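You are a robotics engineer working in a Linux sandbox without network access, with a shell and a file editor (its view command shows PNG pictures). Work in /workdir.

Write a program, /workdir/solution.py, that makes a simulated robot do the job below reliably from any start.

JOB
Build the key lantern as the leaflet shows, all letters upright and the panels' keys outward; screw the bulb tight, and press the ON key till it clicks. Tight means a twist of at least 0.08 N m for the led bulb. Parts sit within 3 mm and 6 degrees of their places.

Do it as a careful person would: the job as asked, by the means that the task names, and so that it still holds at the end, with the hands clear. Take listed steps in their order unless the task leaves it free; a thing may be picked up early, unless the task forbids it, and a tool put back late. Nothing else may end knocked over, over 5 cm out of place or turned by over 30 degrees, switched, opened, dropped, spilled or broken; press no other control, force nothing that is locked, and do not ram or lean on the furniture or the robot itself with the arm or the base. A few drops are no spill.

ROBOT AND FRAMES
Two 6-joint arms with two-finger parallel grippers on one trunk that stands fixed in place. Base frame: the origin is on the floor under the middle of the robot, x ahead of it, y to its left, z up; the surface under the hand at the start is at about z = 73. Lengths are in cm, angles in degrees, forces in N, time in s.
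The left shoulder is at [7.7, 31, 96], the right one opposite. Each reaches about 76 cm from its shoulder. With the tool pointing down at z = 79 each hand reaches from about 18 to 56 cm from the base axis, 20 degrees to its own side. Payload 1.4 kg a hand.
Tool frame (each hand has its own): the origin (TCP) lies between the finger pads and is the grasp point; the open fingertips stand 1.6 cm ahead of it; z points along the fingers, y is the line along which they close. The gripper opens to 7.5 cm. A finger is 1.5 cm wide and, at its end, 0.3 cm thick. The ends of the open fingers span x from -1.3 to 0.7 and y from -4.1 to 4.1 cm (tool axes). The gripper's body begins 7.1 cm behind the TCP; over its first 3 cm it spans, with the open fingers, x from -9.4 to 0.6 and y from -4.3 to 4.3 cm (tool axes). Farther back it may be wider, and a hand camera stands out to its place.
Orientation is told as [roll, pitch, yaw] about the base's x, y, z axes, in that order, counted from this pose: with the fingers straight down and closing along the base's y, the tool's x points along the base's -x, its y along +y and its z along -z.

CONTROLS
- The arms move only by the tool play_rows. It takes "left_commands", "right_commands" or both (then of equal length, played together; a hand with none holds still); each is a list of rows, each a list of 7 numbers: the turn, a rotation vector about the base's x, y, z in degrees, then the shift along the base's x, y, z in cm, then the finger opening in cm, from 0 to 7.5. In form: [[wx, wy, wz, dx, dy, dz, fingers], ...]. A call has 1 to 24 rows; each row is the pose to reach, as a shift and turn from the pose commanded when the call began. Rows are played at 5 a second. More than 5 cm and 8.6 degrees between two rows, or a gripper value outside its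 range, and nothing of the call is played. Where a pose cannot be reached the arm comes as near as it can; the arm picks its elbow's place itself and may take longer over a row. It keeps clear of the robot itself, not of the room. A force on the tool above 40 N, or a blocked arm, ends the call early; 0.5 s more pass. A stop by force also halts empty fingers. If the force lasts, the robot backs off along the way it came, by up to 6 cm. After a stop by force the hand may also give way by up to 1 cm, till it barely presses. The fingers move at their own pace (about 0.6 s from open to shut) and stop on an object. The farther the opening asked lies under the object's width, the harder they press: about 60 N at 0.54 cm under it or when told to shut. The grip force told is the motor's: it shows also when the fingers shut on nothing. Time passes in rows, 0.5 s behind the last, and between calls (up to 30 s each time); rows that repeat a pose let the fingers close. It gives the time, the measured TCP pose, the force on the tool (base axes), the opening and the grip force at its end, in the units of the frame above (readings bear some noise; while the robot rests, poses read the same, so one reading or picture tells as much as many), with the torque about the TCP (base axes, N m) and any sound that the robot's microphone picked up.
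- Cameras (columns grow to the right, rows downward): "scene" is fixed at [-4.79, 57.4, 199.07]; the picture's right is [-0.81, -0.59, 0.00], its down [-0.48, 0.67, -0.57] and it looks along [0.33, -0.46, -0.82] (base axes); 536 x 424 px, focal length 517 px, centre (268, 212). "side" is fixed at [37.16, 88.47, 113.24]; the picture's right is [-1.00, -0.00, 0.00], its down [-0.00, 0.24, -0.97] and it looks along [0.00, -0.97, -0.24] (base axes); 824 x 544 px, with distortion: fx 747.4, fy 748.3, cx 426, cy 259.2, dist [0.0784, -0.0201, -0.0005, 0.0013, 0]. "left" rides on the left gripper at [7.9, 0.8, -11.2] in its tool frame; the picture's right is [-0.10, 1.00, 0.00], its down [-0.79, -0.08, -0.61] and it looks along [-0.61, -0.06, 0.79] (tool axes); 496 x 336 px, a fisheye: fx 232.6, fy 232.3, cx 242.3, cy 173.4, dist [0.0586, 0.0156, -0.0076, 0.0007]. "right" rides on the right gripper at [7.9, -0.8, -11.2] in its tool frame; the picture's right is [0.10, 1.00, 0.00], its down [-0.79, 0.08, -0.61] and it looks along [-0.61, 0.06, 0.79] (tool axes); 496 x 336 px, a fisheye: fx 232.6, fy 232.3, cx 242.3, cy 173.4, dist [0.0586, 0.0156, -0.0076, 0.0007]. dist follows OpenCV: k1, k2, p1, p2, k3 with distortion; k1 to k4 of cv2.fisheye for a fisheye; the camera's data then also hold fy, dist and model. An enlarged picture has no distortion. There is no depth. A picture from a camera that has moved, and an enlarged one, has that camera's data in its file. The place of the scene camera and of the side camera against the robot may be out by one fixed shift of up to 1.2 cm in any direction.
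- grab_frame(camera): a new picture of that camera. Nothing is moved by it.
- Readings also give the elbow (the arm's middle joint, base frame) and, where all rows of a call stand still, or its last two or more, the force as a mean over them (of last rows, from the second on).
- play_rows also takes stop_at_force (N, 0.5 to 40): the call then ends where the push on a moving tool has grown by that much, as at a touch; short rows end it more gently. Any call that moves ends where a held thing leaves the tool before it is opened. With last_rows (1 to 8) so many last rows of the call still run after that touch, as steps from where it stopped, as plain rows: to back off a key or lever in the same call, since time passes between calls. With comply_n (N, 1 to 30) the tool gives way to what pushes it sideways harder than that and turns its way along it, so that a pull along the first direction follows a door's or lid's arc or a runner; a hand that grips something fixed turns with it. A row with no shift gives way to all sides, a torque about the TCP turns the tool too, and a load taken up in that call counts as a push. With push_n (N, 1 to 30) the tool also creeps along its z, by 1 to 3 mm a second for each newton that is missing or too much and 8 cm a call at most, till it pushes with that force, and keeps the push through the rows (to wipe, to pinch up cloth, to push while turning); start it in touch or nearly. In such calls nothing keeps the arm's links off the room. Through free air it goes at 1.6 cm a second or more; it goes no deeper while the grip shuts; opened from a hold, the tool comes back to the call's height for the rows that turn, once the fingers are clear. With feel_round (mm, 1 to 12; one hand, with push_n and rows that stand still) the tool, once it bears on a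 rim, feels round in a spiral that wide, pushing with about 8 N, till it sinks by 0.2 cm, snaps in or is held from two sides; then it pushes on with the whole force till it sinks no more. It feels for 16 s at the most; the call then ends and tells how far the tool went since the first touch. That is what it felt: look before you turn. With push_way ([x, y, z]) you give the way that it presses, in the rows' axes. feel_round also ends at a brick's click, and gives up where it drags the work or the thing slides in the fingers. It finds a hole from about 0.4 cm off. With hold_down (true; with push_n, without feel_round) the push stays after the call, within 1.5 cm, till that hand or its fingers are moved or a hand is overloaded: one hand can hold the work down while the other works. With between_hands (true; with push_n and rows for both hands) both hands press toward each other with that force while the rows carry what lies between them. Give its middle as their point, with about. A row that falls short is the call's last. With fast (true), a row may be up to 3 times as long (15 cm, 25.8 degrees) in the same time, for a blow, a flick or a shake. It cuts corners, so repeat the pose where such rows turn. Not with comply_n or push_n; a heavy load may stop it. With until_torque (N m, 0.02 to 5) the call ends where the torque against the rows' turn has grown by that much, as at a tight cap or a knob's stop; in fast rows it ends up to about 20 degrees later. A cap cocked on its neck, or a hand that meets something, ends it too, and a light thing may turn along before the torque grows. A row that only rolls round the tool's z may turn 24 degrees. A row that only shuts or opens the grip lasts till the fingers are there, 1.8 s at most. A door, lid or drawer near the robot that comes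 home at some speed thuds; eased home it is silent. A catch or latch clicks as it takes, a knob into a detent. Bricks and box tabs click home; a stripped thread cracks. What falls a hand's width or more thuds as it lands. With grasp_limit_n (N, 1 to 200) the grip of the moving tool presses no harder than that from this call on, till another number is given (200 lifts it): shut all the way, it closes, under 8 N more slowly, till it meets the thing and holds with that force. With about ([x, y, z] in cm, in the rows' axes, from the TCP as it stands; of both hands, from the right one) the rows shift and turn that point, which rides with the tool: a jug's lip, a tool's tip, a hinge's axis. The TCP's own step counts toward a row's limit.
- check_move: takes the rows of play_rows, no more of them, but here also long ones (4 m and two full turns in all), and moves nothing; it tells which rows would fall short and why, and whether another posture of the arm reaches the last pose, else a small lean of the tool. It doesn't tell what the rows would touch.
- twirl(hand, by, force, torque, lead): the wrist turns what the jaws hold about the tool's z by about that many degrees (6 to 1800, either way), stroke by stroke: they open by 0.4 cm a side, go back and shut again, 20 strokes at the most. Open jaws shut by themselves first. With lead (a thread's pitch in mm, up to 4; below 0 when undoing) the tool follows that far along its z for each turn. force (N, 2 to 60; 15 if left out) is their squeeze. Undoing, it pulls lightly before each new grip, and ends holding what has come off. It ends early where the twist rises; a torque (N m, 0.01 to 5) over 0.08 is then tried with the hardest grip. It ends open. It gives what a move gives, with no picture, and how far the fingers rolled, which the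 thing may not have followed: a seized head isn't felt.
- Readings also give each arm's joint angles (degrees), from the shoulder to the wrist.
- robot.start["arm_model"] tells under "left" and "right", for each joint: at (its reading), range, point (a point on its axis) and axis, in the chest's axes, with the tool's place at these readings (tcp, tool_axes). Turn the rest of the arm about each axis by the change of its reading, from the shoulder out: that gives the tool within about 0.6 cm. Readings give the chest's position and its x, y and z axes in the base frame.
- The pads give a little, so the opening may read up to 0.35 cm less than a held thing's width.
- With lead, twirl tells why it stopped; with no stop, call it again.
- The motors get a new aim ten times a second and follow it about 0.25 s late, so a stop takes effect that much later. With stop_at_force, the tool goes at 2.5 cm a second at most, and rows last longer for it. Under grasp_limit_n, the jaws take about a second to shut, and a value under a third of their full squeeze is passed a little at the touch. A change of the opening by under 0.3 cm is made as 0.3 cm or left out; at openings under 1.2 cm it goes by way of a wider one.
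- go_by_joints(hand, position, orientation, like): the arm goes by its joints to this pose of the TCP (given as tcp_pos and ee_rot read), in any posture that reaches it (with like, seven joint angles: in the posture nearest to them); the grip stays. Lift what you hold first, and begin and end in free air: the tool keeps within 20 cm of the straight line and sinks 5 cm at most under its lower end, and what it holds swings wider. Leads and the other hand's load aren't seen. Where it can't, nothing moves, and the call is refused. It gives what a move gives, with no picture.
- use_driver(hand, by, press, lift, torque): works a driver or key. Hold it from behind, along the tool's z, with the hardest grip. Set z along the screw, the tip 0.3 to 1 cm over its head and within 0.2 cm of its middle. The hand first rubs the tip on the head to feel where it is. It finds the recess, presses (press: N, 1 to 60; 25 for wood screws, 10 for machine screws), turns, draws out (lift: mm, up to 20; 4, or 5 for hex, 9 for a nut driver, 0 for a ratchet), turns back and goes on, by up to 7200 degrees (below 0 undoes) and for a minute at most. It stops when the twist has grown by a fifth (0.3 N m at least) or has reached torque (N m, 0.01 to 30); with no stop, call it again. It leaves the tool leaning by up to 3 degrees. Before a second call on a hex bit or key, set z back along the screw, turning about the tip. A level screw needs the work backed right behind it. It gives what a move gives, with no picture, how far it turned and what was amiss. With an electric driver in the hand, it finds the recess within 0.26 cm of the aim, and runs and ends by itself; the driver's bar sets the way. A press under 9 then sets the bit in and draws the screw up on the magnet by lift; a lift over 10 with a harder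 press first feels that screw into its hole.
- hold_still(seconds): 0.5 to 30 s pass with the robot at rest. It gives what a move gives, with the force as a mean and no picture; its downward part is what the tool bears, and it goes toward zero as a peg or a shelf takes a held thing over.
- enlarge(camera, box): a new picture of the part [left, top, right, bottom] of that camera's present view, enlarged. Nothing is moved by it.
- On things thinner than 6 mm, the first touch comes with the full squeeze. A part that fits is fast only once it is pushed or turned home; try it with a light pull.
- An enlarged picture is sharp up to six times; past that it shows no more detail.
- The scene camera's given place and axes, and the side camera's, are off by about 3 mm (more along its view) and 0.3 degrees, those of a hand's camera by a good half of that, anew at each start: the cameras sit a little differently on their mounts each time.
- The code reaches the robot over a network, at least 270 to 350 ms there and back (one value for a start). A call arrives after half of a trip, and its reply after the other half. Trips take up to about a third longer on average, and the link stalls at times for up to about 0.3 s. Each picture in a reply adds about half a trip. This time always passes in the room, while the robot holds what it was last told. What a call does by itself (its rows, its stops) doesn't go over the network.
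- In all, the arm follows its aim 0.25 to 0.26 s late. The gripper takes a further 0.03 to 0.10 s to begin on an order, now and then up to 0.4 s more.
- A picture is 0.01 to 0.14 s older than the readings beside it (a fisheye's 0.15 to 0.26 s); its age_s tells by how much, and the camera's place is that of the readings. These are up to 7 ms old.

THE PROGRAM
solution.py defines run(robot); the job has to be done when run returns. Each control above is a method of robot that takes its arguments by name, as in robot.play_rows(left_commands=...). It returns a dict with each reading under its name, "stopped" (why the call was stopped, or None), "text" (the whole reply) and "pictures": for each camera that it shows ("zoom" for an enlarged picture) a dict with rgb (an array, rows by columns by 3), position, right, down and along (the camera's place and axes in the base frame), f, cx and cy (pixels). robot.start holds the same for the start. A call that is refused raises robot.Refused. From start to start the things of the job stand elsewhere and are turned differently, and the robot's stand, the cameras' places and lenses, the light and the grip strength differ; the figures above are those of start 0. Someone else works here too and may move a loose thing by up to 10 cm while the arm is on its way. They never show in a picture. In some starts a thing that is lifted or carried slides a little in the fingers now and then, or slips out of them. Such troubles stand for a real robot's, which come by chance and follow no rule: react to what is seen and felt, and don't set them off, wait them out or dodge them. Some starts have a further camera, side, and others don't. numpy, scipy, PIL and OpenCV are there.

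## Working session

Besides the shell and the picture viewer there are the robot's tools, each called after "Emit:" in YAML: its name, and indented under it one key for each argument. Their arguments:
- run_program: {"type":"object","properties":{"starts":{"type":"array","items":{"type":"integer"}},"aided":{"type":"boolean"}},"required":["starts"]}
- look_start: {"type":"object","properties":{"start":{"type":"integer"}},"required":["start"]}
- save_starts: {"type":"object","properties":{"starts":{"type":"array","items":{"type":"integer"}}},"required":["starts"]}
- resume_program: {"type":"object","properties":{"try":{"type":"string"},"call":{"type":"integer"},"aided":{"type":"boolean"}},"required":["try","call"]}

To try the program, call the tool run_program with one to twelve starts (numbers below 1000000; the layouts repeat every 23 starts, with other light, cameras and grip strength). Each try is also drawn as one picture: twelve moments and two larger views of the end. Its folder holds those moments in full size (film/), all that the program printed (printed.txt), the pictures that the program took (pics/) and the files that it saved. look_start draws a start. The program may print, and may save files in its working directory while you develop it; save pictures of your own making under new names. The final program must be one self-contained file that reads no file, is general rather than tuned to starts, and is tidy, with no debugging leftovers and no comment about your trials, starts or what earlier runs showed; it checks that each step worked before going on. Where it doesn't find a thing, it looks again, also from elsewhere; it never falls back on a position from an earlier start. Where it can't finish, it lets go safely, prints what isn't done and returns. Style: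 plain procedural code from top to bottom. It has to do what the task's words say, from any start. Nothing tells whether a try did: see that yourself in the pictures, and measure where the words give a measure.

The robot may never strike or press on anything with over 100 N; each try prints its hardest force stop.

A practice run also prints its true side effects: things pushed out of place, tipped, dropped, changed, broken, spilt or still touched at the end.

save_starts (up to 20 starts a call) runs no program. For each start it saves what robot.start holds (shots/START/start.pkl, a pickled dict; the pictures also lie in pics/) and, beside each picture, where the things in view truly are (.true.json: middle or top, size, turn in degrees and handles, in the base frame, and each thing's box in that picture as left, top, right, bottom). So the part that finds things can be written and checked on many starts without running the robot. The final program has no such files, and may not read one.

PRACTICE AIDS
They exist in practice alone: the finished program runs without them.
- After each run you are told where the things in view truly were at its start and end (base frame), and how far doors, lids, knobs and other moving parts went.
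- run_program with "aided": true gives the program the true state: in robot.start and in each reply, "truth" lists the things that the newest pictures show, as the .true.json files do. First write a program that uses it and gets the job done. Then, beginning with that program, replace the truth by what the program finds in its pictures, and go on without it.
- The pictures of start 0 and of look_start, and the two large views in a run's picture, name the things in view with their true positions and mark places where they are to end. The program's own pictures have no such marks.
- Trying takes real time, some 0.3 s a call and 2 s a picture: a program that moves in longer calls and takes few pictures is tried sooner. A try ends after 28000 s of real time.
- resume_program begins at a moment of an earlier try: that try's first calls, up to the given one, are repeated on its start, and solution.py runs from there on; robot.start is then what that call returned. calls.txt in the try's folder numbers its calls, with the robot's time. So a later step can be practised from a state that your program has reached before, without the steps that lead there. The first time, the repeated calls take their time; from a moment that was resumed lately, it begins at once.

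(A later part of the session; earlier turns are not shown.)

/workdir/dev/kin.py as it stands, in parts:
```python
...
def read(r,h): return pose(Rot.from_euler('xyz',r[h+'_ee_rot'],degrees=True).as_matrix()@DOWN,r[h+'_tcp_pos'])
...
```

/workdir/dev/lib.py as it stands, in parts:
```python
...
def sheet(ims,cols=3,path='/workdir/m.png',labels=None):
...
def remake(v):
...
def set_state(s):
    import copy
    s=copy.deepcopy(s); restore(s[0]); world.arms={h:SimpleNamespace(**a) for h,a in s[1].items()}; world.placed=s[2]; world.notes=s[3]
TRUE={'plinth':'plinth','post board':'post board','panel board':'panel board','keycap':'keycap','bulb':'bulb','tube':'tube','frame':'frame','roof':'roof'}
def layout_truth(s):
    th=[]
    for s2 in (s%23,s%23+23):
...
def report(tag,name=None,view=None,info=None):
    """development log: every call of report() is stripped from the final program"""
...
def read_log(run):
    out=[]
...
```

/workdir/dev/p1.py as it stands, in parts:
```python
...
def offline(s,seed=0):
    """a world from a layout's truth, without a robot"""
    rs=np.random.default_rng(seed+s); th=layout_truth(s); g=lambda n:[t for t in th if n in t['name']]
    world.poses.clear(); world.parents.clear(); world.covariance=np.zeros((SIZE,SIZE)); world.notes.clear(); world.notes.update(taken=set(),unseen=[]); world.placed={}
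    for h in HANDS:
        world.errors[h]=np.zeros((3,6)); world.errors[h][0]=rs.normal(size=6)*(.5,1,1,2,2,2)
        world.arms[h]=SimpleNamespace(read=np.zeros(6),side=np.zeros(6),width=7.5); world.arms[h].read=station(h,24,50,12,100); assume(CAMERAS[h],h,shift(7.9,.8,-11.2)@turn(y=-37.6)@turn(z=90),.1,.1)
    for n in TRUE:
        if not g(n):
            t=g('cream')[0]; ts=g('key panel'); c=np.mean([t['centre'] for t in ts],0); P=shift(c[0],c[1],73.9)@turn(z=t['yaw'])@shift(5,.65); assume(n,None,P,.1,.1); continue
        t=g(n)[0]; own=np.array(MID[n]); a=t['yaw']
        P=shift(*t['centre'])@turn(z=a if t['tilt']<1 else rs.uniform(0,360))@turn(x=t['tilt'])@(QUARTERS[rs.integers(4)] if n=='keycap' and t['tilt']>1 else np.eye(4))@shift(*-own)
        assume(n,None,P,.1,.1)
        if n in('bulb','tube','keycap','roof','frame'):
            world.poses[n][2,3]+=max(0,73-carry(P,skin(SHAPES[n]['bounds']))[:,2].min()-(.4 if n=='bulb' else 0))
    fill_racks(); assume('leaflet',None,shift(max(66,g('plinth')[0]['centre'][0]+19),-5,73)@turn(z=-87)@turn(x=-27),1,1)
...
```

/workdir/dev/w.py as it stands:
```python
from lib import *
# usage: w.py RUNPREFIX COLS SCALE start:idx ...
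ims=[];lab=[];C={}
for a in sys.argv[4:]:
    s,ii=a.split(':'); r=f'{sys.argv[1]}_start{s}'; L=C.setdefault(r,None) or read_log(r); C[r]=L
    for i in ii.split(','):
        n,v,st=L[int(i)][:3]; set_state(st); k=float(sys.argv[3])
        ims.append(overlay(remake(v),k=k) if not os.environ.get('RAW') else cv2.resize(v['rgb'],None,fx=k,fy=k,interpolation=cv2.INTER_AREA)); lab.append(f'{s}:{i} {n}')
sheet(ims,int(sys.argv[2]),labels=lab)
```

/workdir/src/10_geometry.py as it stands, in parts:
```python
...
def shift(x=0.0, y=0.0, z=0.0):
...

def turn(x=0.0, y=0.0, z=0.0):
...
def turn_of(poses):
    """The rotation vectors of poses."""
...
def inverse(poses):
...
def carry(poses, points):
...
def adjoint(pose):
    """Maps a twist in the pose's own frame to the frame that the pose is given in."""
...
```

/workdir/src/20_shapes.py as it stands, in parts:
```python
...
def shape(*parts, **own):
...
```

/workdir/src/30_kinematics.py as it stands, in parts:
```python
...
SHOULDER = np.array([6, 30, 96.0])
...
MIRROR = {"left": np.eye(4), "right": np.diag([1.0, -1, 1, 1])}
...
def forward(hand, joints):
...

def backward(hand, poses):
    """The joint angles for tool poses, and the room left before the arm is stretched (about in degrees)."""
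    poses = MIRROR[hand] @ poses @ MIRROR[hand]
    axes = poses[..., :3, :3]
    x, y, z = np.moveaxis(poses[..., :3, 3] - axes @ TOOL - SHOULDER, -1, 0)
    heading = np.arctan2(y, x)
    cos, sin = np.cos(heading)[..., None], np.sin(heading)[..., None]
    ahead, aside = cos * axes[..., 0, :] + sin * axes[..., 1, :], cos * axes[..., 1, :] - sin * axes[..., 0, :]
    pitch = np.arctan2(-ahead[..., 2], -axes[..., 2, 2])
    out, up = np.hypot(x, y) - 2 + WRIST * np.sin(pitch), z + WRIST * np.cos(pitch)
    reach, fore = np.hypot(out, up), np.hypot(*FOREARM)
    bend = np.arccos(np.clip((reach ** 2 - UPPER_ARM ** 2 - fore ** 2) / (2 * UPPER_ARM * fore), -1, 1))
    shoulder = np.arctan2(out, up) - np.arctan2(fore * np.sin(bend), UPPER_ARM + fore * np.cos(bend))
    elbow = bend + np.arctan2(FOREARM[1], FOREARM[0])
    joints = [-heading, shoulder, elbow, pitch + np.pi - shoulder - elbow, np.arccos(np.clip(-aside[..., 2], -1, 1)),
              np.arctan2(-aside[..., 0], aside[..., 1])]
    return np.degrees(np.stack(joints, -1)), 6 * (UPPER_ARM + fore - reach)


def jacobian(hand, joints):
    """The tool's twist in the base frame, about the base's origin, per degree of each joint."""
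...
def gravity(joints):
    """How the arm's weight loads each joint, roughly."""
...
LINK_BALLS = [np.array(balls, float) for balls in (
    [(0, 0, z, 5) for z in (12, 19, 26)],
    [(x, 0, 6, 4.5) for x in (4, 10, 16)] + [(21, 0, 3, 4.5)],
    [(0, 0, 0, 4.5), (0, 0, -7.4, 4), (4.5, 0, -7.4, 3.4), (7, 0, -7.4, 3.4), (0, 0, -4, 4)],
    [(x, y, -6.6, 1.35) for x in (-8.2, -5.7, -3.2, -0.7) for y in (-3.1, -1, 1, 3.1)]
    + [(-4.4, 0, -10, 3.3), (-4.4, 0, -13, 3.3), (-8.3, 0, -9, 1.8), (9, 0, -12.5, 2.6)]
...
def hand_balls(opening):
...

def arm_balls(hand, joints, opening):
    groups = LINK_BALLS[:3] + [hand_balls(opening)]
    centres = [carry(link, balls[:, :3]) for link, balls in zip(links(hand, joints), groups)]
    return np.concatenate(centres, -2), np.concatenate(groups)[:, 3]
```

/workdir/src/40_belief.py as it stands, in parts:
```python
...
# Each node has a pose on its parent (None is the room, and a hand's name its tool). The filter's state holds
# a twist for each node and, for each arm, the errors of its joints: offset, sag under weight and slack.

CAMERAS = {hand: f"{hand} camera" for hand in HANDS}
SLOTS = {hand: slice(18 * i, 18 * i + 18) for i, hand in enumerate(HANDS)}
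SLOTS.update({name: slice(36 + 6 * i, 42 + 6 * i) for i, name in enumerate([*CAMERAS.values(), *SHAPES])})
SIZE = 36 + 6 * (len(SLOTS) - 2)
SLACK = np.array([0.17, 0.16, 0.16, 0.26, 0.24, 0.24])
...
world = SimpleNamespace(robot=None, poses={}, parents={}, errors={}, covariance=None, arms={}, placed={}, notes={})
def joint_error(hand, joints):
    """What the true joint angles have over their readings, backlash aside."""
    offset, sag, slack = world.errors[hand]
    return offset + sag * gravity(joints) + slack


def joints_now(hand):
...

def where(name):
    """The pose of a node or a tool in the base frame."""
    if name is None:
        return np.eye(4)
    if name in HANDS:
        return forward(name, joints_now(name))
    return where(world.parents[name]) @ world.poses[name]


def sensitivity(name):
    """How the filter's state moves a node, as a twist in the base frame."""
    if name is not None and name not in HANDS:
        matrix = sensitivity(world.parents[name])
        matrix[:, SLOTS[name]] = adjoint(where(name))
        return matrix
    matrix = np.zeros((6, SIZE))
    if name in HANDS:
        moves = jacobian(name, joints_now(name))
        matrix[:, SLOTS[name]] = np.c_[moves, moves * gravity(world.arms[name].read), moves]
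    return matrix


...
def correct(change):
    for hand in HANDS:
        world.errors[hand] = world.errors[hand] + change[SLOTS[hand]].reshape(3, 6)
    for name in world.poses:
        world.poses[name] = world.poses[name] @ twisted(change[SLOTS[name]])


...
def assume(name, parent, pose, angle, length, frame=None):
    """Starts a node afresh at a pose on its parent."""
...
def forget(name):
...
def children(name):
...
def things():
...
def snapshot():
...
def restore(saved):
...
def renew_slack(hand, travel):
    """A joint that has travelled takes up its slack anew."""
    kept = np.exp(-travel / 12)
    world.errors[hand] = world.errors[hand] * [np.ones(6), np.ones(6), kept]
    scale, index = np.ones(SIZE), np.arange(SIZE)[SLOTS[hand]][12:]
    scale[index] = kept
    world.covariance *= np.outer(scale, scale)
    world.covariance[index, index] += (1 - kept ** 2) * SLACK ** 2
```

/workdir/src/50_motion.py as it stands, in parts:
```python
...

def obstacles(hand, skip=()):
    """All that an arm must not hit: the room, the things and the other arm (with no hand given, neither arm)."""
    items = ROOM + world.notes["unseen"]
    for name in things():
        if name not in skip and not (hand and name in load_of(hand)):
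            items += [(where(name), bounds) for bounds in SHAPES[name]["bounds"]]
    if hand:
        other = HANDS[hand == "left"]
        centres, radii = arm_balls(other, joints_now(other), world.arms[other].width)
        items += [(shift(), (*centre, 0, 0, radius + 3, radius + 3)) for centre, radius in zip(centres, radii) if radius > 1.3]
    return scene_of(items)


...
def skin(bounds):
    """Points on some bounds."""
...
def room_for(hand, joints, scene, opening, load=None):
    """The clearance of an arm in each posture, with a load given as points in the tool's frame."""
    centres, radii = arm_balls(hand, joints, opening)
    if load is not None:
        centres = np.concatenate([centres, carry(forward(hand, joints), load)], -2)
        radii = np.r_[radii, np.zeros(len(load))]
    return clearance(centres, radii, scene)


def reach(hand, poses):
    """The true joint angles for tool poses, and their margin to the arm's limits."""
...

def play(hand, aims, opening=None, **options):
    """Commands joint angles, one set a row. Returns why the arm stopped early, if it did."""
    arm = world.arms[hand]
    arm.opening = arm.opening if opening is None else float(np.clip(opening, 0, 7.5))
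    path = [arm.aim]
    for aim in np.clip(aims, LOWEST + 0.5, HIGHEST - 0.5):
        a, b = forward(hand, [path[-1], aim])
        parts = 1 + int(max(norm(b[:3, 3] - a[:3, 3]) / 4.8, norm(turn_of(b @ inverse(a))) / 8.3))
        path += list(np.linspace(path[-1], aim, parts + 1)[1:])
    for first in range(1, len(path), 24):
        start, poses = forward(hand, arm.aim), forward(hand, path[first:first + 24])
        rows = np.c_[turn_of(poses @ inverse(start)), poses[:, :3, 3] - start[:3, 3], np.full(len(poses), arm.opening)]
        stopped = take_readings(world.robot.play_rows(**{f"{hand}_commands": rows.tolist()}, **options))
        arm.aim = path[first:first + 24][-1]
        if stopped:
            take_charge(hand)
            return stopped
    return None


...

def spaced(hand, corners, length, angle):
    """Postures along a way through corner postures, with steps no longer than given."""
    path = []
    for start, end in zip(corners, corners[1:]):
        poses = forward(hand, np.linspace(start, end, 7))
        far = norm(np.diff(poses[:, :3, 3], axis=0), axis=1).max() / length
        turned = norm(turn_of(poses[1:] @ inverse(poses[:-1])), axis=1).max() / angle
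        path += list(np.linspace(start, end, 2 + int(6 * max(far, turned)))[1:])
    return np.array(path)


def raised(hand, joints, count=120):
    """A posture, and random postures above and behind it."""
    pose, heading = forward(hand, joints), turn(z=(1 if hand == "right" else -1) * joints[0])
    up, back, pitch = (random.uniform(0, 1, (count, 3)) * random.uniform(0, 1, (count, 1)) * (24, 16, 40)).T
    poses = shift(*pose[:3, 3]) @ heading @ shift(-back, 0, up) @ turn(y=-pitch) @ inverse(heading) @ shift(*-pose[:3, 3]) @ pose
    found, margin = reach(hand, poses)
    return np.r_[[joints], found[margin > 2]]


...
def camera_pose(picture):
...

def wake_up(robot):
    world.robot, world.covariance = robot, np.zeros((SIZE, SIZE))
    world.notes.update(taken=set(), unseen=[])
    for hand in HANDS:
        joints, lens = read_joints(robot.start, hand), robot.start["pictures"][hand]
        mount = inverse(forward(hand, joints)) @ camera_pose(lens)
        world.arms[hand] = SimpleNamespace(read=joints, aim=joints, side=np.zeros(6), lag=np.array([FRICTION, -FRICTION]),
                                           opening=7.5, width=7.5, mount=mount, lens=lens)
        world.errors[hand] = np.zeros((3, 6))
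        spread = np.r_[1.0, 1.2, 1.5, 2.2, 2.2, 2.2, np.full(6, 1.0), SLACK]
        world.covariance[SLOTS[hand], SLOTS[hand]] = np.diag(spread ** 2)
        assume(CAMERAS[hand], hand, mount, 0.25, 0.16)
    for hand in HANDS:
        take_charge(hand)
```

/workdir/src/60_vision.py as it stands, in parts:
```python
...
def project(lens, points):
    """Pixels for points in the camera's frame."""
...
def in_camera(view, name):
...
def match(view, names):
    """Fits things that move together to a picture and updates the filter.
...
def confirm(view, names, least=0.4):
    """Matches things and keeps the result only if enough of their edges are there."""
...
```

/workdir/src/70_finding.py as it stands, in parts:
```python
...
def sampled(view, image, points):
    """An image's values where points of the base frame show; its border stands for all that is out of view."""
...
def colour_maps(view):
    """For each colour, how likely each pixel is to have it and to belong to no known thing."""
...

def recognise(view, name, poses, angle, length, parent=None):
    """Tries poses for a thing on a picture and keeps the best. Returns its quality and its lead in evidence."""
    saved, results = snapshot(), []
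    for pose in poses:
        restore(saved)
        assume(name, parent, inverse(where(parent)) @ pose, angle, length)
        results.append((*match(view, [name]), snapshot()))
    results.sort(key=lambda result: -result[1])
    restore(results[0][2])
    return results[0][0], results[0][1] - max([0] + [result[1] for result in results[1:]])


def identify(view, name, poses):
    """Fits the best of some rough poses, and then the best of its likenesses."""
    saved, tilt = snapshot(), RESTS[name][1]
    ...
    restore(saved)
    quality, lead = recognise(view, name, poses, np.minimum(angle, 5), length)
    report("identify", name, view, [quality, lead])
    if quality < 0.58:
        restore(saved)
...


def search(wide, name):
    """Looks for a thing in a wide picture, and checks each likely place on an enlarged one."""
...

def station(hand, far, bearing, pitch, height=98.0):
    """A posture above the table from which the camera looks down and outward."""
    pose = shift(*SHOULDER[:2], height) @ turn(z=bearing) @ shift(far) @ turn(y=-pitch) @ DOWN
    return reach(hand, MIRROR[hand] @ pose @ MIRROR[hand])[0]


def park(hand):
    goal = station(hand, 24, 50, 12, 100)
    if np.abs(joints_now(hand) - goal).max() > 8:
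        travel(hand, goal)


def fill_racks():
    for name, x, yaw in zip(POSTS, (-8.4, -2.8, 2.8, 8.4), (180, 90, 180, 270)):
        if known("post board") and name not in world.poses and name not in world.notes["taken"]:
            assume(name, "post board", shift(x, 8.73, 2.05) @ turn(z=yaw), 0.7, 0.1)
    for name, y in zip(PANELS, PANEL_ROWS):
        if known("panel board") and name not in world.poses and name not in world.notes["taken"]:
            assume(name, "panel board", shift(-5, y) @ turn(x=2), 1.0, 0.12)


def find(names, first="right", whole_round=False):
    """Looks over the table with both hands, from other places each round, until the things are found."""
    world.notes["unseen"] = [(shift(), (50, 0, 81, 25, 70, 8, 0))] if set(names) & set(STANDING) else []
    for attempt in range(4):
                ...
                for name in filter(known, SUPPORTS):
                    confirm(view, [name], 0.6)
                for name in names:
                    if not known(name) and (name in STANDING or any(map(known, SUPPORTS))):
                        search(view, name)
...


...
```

```bash
cd /workdir; python - <<'E'
import re
def sub(f,a,b,n=1):
    s=open(f).read(); assert a in s,(f,a); open(f,'w').write(s.replace(a,b) if n==0 else s.replace(a,b,n))
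f='src/40_belief.py'
sub(f,"the errors of its joints: offset, sag under weight and slack.","the errors of its joints (offset, sag under weight, slack) and\n# a shift of the whole arm.")
sub(f,'slice(18 * i, 18 * i + 18)','slice(21 * i, 21 * i + 21)')
sub(f,'slice(36 + 6 * i, 42 + 6 * i)','slice(42 + 6 * i, 48 + 6 * i)')
sub(f,'SIZE = 36 +','SIZE = 42 +')
sub(f,'    offset, sag, slack = world.errors[hand]\n','    offset, sag, slack = world.errors[hand][:18].reshape(3, 6)\n')
sub(f,'def where(name):','''def base_of(hand):
    return shift(*world.errors[hand][18:])


def tool_at(hand, joints):
    return base_of(hand) @ forward(hand, joints)


def where(name):''')
sub(f,'return forward(name, joints_now(name))','return tool_at(name, joints_now(name))')
sub(f,'moves = jacobian(name, joints_now(name))','moves = adjoint(base_of(name)) @ jacobian(name, joints_now(name))')
sub(f,'gravity(world.arms[name].read), moves]','gravity(world.arms[name].read), moves, np.eye(6)[:, 3:]]')
sub(f,'change[SLOTS[hand]].reshape(3, 6)','change[SLOTS[hand]]')
sub(f,'world.errors[hand] * [np.ones(6), np.ones(6), kept]','world.errors[hand] * np.r_[np.ones(12), kept, np.ones(3)]')
sub(f,'[SLOTS[hand]][12:]','[SLOTS[hand]][12:18]')
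f='src/30_kinematics.py'
s=open(f).read(); i=s.index('def arm_balls'); open(f,'w').write(s[:i].rstrip()+'\n')
f='src/50_motion.py'
sub(f,'def obstacles(','''def arm_balls(hand, joints, opening):
    groups = LINK_BALLS[:3] + [hand_balls(opening)]
    centres = [carry(base_of(hand) @ link, balls[:, :3]) for link, balls in zip(links(hand, joints), groups)]
    return np.concatenate(centres, -2), np.concatenate(groups)[:, 3]


def obstacles(''')
sub(f,'carry(forward(hand, joints), load)','carry(tool_at(hand, joints), load)')
sub(f,'backward(hand, poses)\n    read = joints - world.errors[hand][0]','backward(hand, inverse(base_of(hand)) @ poses)\n    read = joints - world.errors[hand][:6]')
sub(f,'pose, heading = forward(hand, joints)','pose, heading = tool_at(hand, joints)')
sub(f,'''        a, b = forward(hand, [path[-1], aim])
        parts = 1 + int(max(norm(b[:3, 3] - a[:3, 3]) / 4.8, norm(turn_of(b @ inverse(a))) / 8.3))
        path += list(np.linspace(path[-1], aim, parts + 1)[1:])
''','''        path += list(spaced(hand, [path[-1], aim], 4.9, 8.4))
''')
s=open(f).read(); i=s.index('def spaced'); j=s.index('def raised'); blk=s[i:j]; s=s[:i]+s[j:]; s=s.replace('def play(',blk+'def play('); open(f,'w').write(s)
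sub(f,'''        world.errors[hand] = np.zeros((3, 6))
        spread = np.r_[1.0, 1.2, 1.5, 2.2, 2.2, 2.2, np.full(6, 1.0), SLACK]
        world.covariance[SLOTS[hand], SLOTS[hand]] = np.diag(spread ** 2)
''','''        world.errors[hand] = np.zeros(21)
        world.covariance[SLOTS[hand], SLOTS[hand]] = first_doubt(hand)
''')
sub(f,'def wake_up(','''def station(hand, far, bearing, pitch, height=98.0):
    """A posture above the table from which the camera looks down and outward."""
    pose = shift(*SHOULDER[:2], height) @ turn(z=bearing) @ shift(far) @ turn(y=-pitch) @ DOWN
    return reach(hand, MIRROR[hand] @ pose @ MIRROR[hand])[0]


def first_doubt(hand):
    """The covariance of an arm's errors. They leave the tool's position nearly right in the middle of its range."""
    joints = station(hand, 40, -10, 0, 80)
    moves = (adjoint(shift(*-forward(hand, joints)[:3, 3])) @ jacobian(hand, joints))[3:]
    links = np.eye(21)
    links[18:, :12] = -np.c_[moves, moves * gravity(joints)]
    spread = np.r_[0.7, 0.7, 0.7, 3, 3, 3, np.full(6, 0.7), SLACK, np.full(3, 0.4)]
    return links * spread ** 2 @ links.T


def wake_up(''')
sub(f,'links = np.eye(21)\n    links[18:','ties = np.eye(21)\n    ties[18:'); sub(f,'links * spread ** 2 @ links.T','ties * spread ** 2 @ ties.T')
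f='src/70_finding.py'
s=open(f).read(); i=s.index('def station'); j=s.index('def park'); open(f,'w').write(s[:i]+s[j:])
sub(f,'''                    confirm(view, [name], 0.6)
''','''                    confirm(view, [name], 0.6)
                report("wide", hand, view)
''')
sub('dev/lib.py',"s=copy.deepcopy(s); restore(s[0]);","s=copy.deepcopy(s)\n    if np.shape(s[0][2]['left'])==(3,6):\n        k=np.r_[0:18,21:39,42:SIZE]; C=np.zeros((SIZE,SIZE)); C[np.ix_(k,k)]=s[0][3]; s=((s[0][0],s[0][1],{h:np.r_[e.ravel(),0,0,0] for h,e in s[0][2].items()},C),*s[1:])\n    restore(s[0]);")
sub('dev/p1.py',"world.errors[h]=np.zeros((3,6)); world.errors[h][0]=rs.normal(size=6)*(.5,1,1,2,2,2)","world.errors[h]=np.zeros(21); world.errors[h]=rs.multivariate_normal(np.zeros(21),first_doubt(h))")
E
cat > dev/sub.py <<'E'
def sub(f,a,b,n=1):
    import glob
    f=glob.glob('/workdir/src/'+f+'*')[0] if f[0].isdigit() else f
    s=open(f).read(); assert a in s,(f,a); open(f,'w').write(s.replace(a,b) if n==0 else s.replace(a,b,n))
def put(f,name,text):
    """replaces a top-level function (text '' deletes it)"""
    import glob,re
    f=glob.glob('/workdir/src/'+f+'*')[0]; s=open(f).read(); i=s.index('def '+name+'('); m=re.search(r'\n\n\n(?=\S)',s[i:]); j=i+m.end() if m else len(s)
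    open(f,'w').write((s[:i]+(text.strip('\n')+'\n\n\n' if text else '')+s[j:]).rstrip('\n')+'\n')
E
cd dev; python mont.py 4 0.65 ../runs/021_start19/pics/0{15,26,30,32}_[lr]*.png ../runs/021_start22/pics/0*_right.png 2>&1 | tail -1; ls ../runs/021_start22/pics/*_right.png | wc -l
```

```text
10
```

View /workdir/m.png

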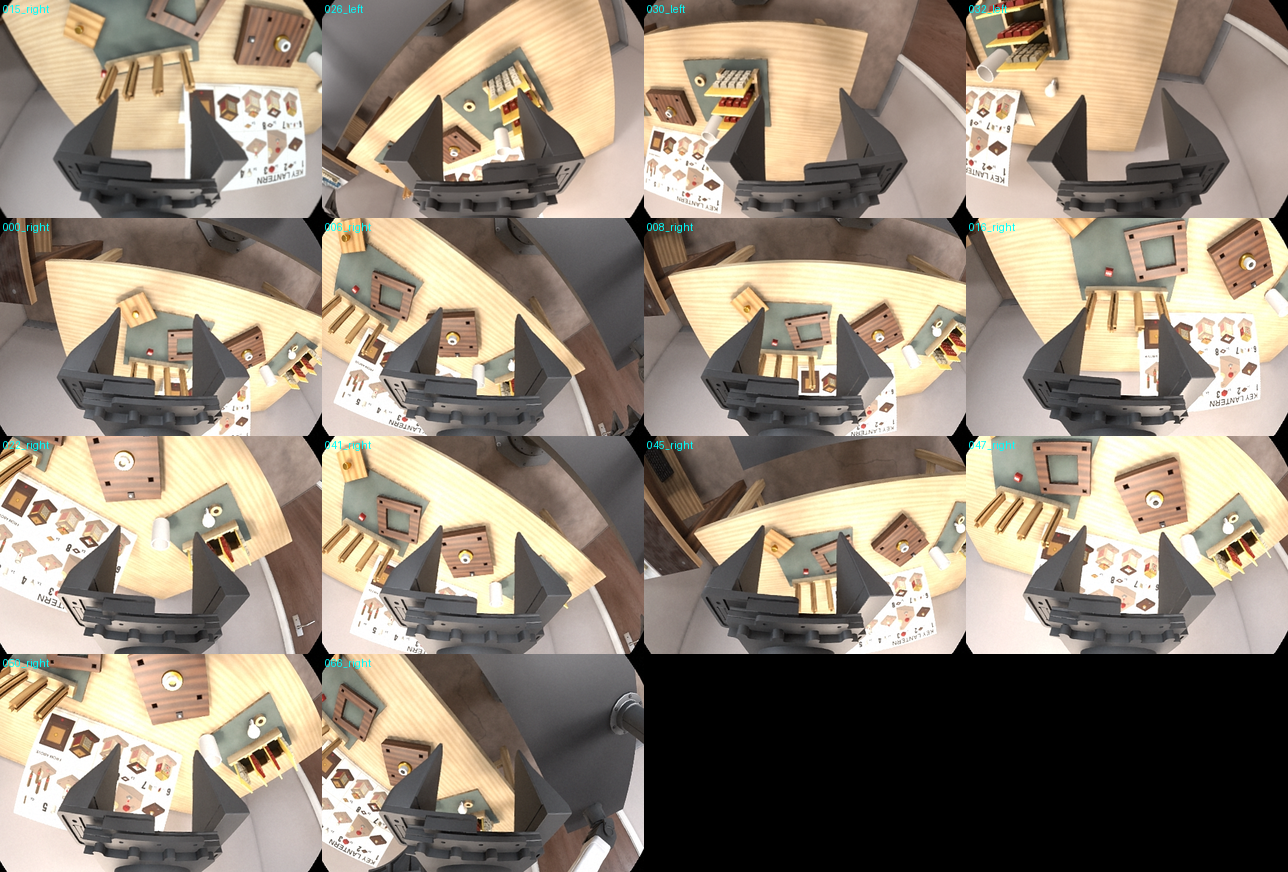

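```bash
cd /workdir/dev; tail -1 ../runs/021_start19/log.txt | cut -c1-330; python w.py 021 4 0.65 19:1 7:11,13,16; cp ../m.png ../m1.png; cat > f1.py <<'E'
from lib import *
def load(run,f):
    p=json.load(open(f'/workdir/runs/{run}/pics/{f}.json')); p['rgb']=np.array(Image.open(f'/workdir/runs/{run}/pics/{f}.png').convert('RGB')); p['hand']=f.split('_')[1]
    a=world.arms[p['hand']]; a.read=backward(p['hand'],camera_pose(p)@inverse(a.mount))[0]; return remake(p)
PAL={'table':(60,60,60),'walnut':(160,80,40),'white':(255,255,255),'green':(0,200,0),'yellow':(255,255,0),'beech':(255,160,200),'brass':(0,200,255),'red':(255,0,0),'gray':(0,0,90)}
def paint(v):
    colour_maps(v); return sum(m[...,None]*PAL[c] for c,m in v['colours'].items()).astype(np.uint8)
if __name__=='__main__':
  ims=[]
  for run,f in (('021_start22','008_right'),('021_start22','016_right'),('021_start19','030_left')):
    set_state(read_log(run)[-1][2]); v=load(run,f); ims.append(cv2.resize(paint(v),None,fx=.65,fy=.65))
  m=np.array(Image.open('../m1.png')); h=m.shape[0]; w=m.shape[1]//4
  sheet([m[:,i*w:(i+1)*w] for i in range(4)]+ims,4)
E
python f1.py
```

```text
  9 c82 t=154 done  {'plinth': ([50.6, -11.9, 75.8], -1, 0), 'post board': ([44.9, 13.7, 74.5], -90, 0), 'keycap': ([42.0, 18.7, 75.0], -12, 91), 'bulb': ([59.5, 9.3, 76.4], 152, 13), 'tube': ([38.6, 19.3, 74.4], 178, 91), 'frame': ([43.3, -33.0, 74.6], -119, 1), 'roof': ([44.8, -55.4, 75.9], 52, 2), 'leaflet': ([74.4, -13.4, 85
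```

View /workdir/m.png

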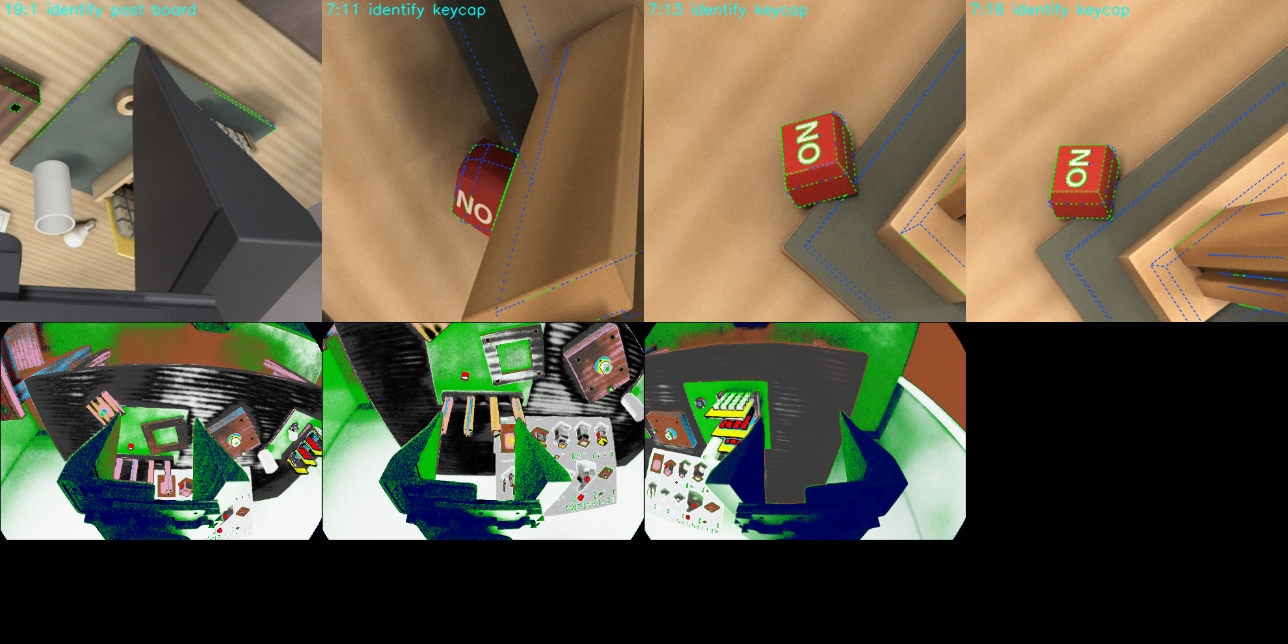

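```bash
cd /workdir/dev; python - <<'E'
from sub import *
put('70','colour_maps','''
def tones_of(logs):
    return np.stack([logs[..., 0] - logs[..., 1], logs[..., 2] - logs[..., 1], logs[..., 1]], -1)


def colour_odds(view):
    """For each colour, how likely each pixel is to have it. The table, even overexposed, is the reference."""
    logs, brightest = np.log(np.pad(view["rgb"][1:-1, 1:-1], ((1, 1), (1, 1), (0, 0))).astype(np.float32) + 8), np.log(260)
    table = sampled(view, logs, np.c_[random.uniform((32, -65), (68, 55), (4000, 2)), np.full(4000, TABLE)])
    table = table[(table[:, 1] > 4.4) & (table[:, 2] < table[:, 1] - 0.08)]
    table = np.median(table[table[:, 1] >= np.median(table[:, 1]) - 0.2], 0) if len(table) else np.array([5.44, 5.3, 5.06])
    table = np.where(table < brightest, table, np.maximum(table, table[2] + (0.38, 0.24, 0)))
    odds, tones = {}, tones_of(logs)
    for colour, ((red, blue, green), spread) in COLOURS.items():
        mean = tones_of(np.minimum(table + green + (red, 0, blue), brightest))
        odds[colour] = np.exp(-0.5 * (((tones - mean) / spread) ** 2).sum(-1))
    total = sum(odds.values()) + 0.01
    return {colour: (item / total).astype(np.float32) for colour, item in odds.items()}


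def colour_maps(view):
    """The colours' odds, less what belongs to known things."""
    if "colours" not in view:
        view["colours"] = colour_odds(view)
    maps = {colour: item.copy() for colour, item in view["colours"].items()}
    for name in things():
        for index, bounds in enumerate(SHAPES[name]["bounds"]):
            points = carry(in_camera(view, name), skin([bounds + (0, 0, 0, 0.15, 0.15, 0.15, 0)]))
            if (points[:, 2] > 1).any():
                outline = cv2.convexHull(project(view, points[points[:, 2] > 1]).astype(np.int32))
                for colour in [SHAPES[name]["spots"][0][0]] if name in SUPPORTS and index == 0 else maps:
                    cv2.fillConvexPoly(maps[colour], outline, 0)
    return maps
''')
put('70','recognise','''
def recognise(view, name, poses, angle, length, parent=None):
    """Tries poses for a thing on a picture and keeps the best. Returns its quality, evidence and lead in evidence."""
    saved, results = snapshot(), []
    for pose in poses:
        restore(saved)
        assume(name, parent, inverse(where(parent)) @ pose, angle, length)
        results.append((*match(view, [name] + children(name)), snapshot()))
    results.sort(key=lambda result: -result[1])
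    quality, evidence, best = results[0]
    restore(best)
    return quality, evidence, evidence - max([0] + [result[1] for result in results[1:]])
''')
put('70','fill_racks','''
def fill_racks():
    """The posts and panels stand in the racks of boards that are yet to be found."""
    for board in SUPPORTS[1:]:
        assume(board, None, shift(), 0, 0)
    for name, x, yaw in zip(POSTS, (-8.4, -2.8, 2.8, 8.4), (180, 90, 180, 270)):
        assume(name, "post board", shift(x, 8.73, 2.05) @ turn(z=yaw), 0.7, 0.1)
    for name, y in zip(PANELS, PANEL_ROWS):
        assume(name, "panel board", shift(-5, y) @ turn(x=2), 1.0, 0.12)
    for board in SUPPORTS[1:]:
        forget(board)
''')
sub('70','quality, lead = recognise(','quality, evidence, lead = recognise(')
sub('70','[quality, lead])','[quality, evidence, lead])')
sub('50','world.notes.update(taken=set(), unseen=[])','world.notes.update(unseen=[])')
E
cat > f2.py <<'E'
from f1 import *
import lib
lib.report=lambda *a:None
for run in sorted(os.listdir('../runs')):
    if run[:3]!='021': continue
    for e in read_log(run):
        if 'board' in e[0] and e[3][0]>.58:
            n=e[0].split(' ',1)[1]; set_state(e[2]); P=where(n); v=remake(e[1]); o=[]
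            for b,PP in ((n,P),([x for x in SUPPORTS[1:] if x!=n][0],P)):
                set_state(e[2]); fill_racks(); t=time.time(); o.append(np.array(recognise(v,b,[PP],(.1,.1,3),(1,1,.05))[:2]))
            print(run[4:],n,np.array(e[3]),*o,'%.1fs'%(time.time()-t))
ims=[]
for run,f in (('021_start22','008_right'),('021_start22','016_right'),('021_start19','030_left')):
    set_state(read_log(run)[-1][2]); v=load(run,f); ims.append(cv2.resize(paint(v),None,fx=.65,fy=.65))
sheet(ims)
E
python f2.py
```

```text
start1 post board [ 0.72 48.22] [  0.72 127.26] [   0.26 -125.08] 0.1s
start1 panel board [ 0.66 48.68] [  0.73 171.62] [  0.26 -49.81] 0.1s
start13 post board [ 0.61 30.82] [  0.66 110.92] [   0.25 -148.4 ] 0.1s
start13 panel board [ 0.68 57.64] [  0.7  157.31] [  0.26 -70.04] 0.1s
start14 post board [ 0.66 25.22] [ 0.71 38.09] [   0.16 -138.99] 0.1s
start14 panel board [ 0.63 40.04] [  0.69 156.24] [ 0.43 -2.73] 0.1s
start15 panel board [ 0.76 68.07] [  0.76 171.25] [  0.34 -31.75] 0.1s
start15 post board [ 0.64 30.01] [  0.8  170.35] [   0.17 -239.46] 0.1s
start19 post board [ 0.78 22.47] [ 0.77 21.93] [ 0.78 26.16] 0.0s
start2 post board [ 0.64 26.6 ] [ 0.72 87.82] [   0.16 -148.59] 0.1s
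start2 panel board [ 0.64 49.32] [  0.74 206.23] [  0.3  -55.32] 0.1s
start22 panel board [ 0.75 61.26] [  0.82 194.07] [  0.33 -35.26] 0.1s
start3 post board [ 0.87 36.61] [ 0.87 38.9 ] [   0.15 -160.62] 0.1s
start3 panel board [ 0.71 61.91] [  0.78 192.3 ] [  0.35 -30.15] 0.1s
start5 post board [ 0.61 31.92] [  0.71 132.84] [  0.33 -85.66] 0.1s
start5 panel board [ 0.77 69.62] [  0.78 182.73] [  0.31 -35.23] 0.1s
start6 post board [ 0.78 68.05] [  0.79 194.43] [  0.35 -65.89] 0.1s
start6 panel board [ 0.66 48.07] [  0.72 158.22] [  0.24 -53.39] 0.1s
start7 post board [ 0.7  34.76] [  0.76 125.03] [   0.16 -172.23] 0.1s
start7 panel board [ 0.64 43.29] [  0.76 168.38] [ 0.39 -8.2 ] 0.1s
```

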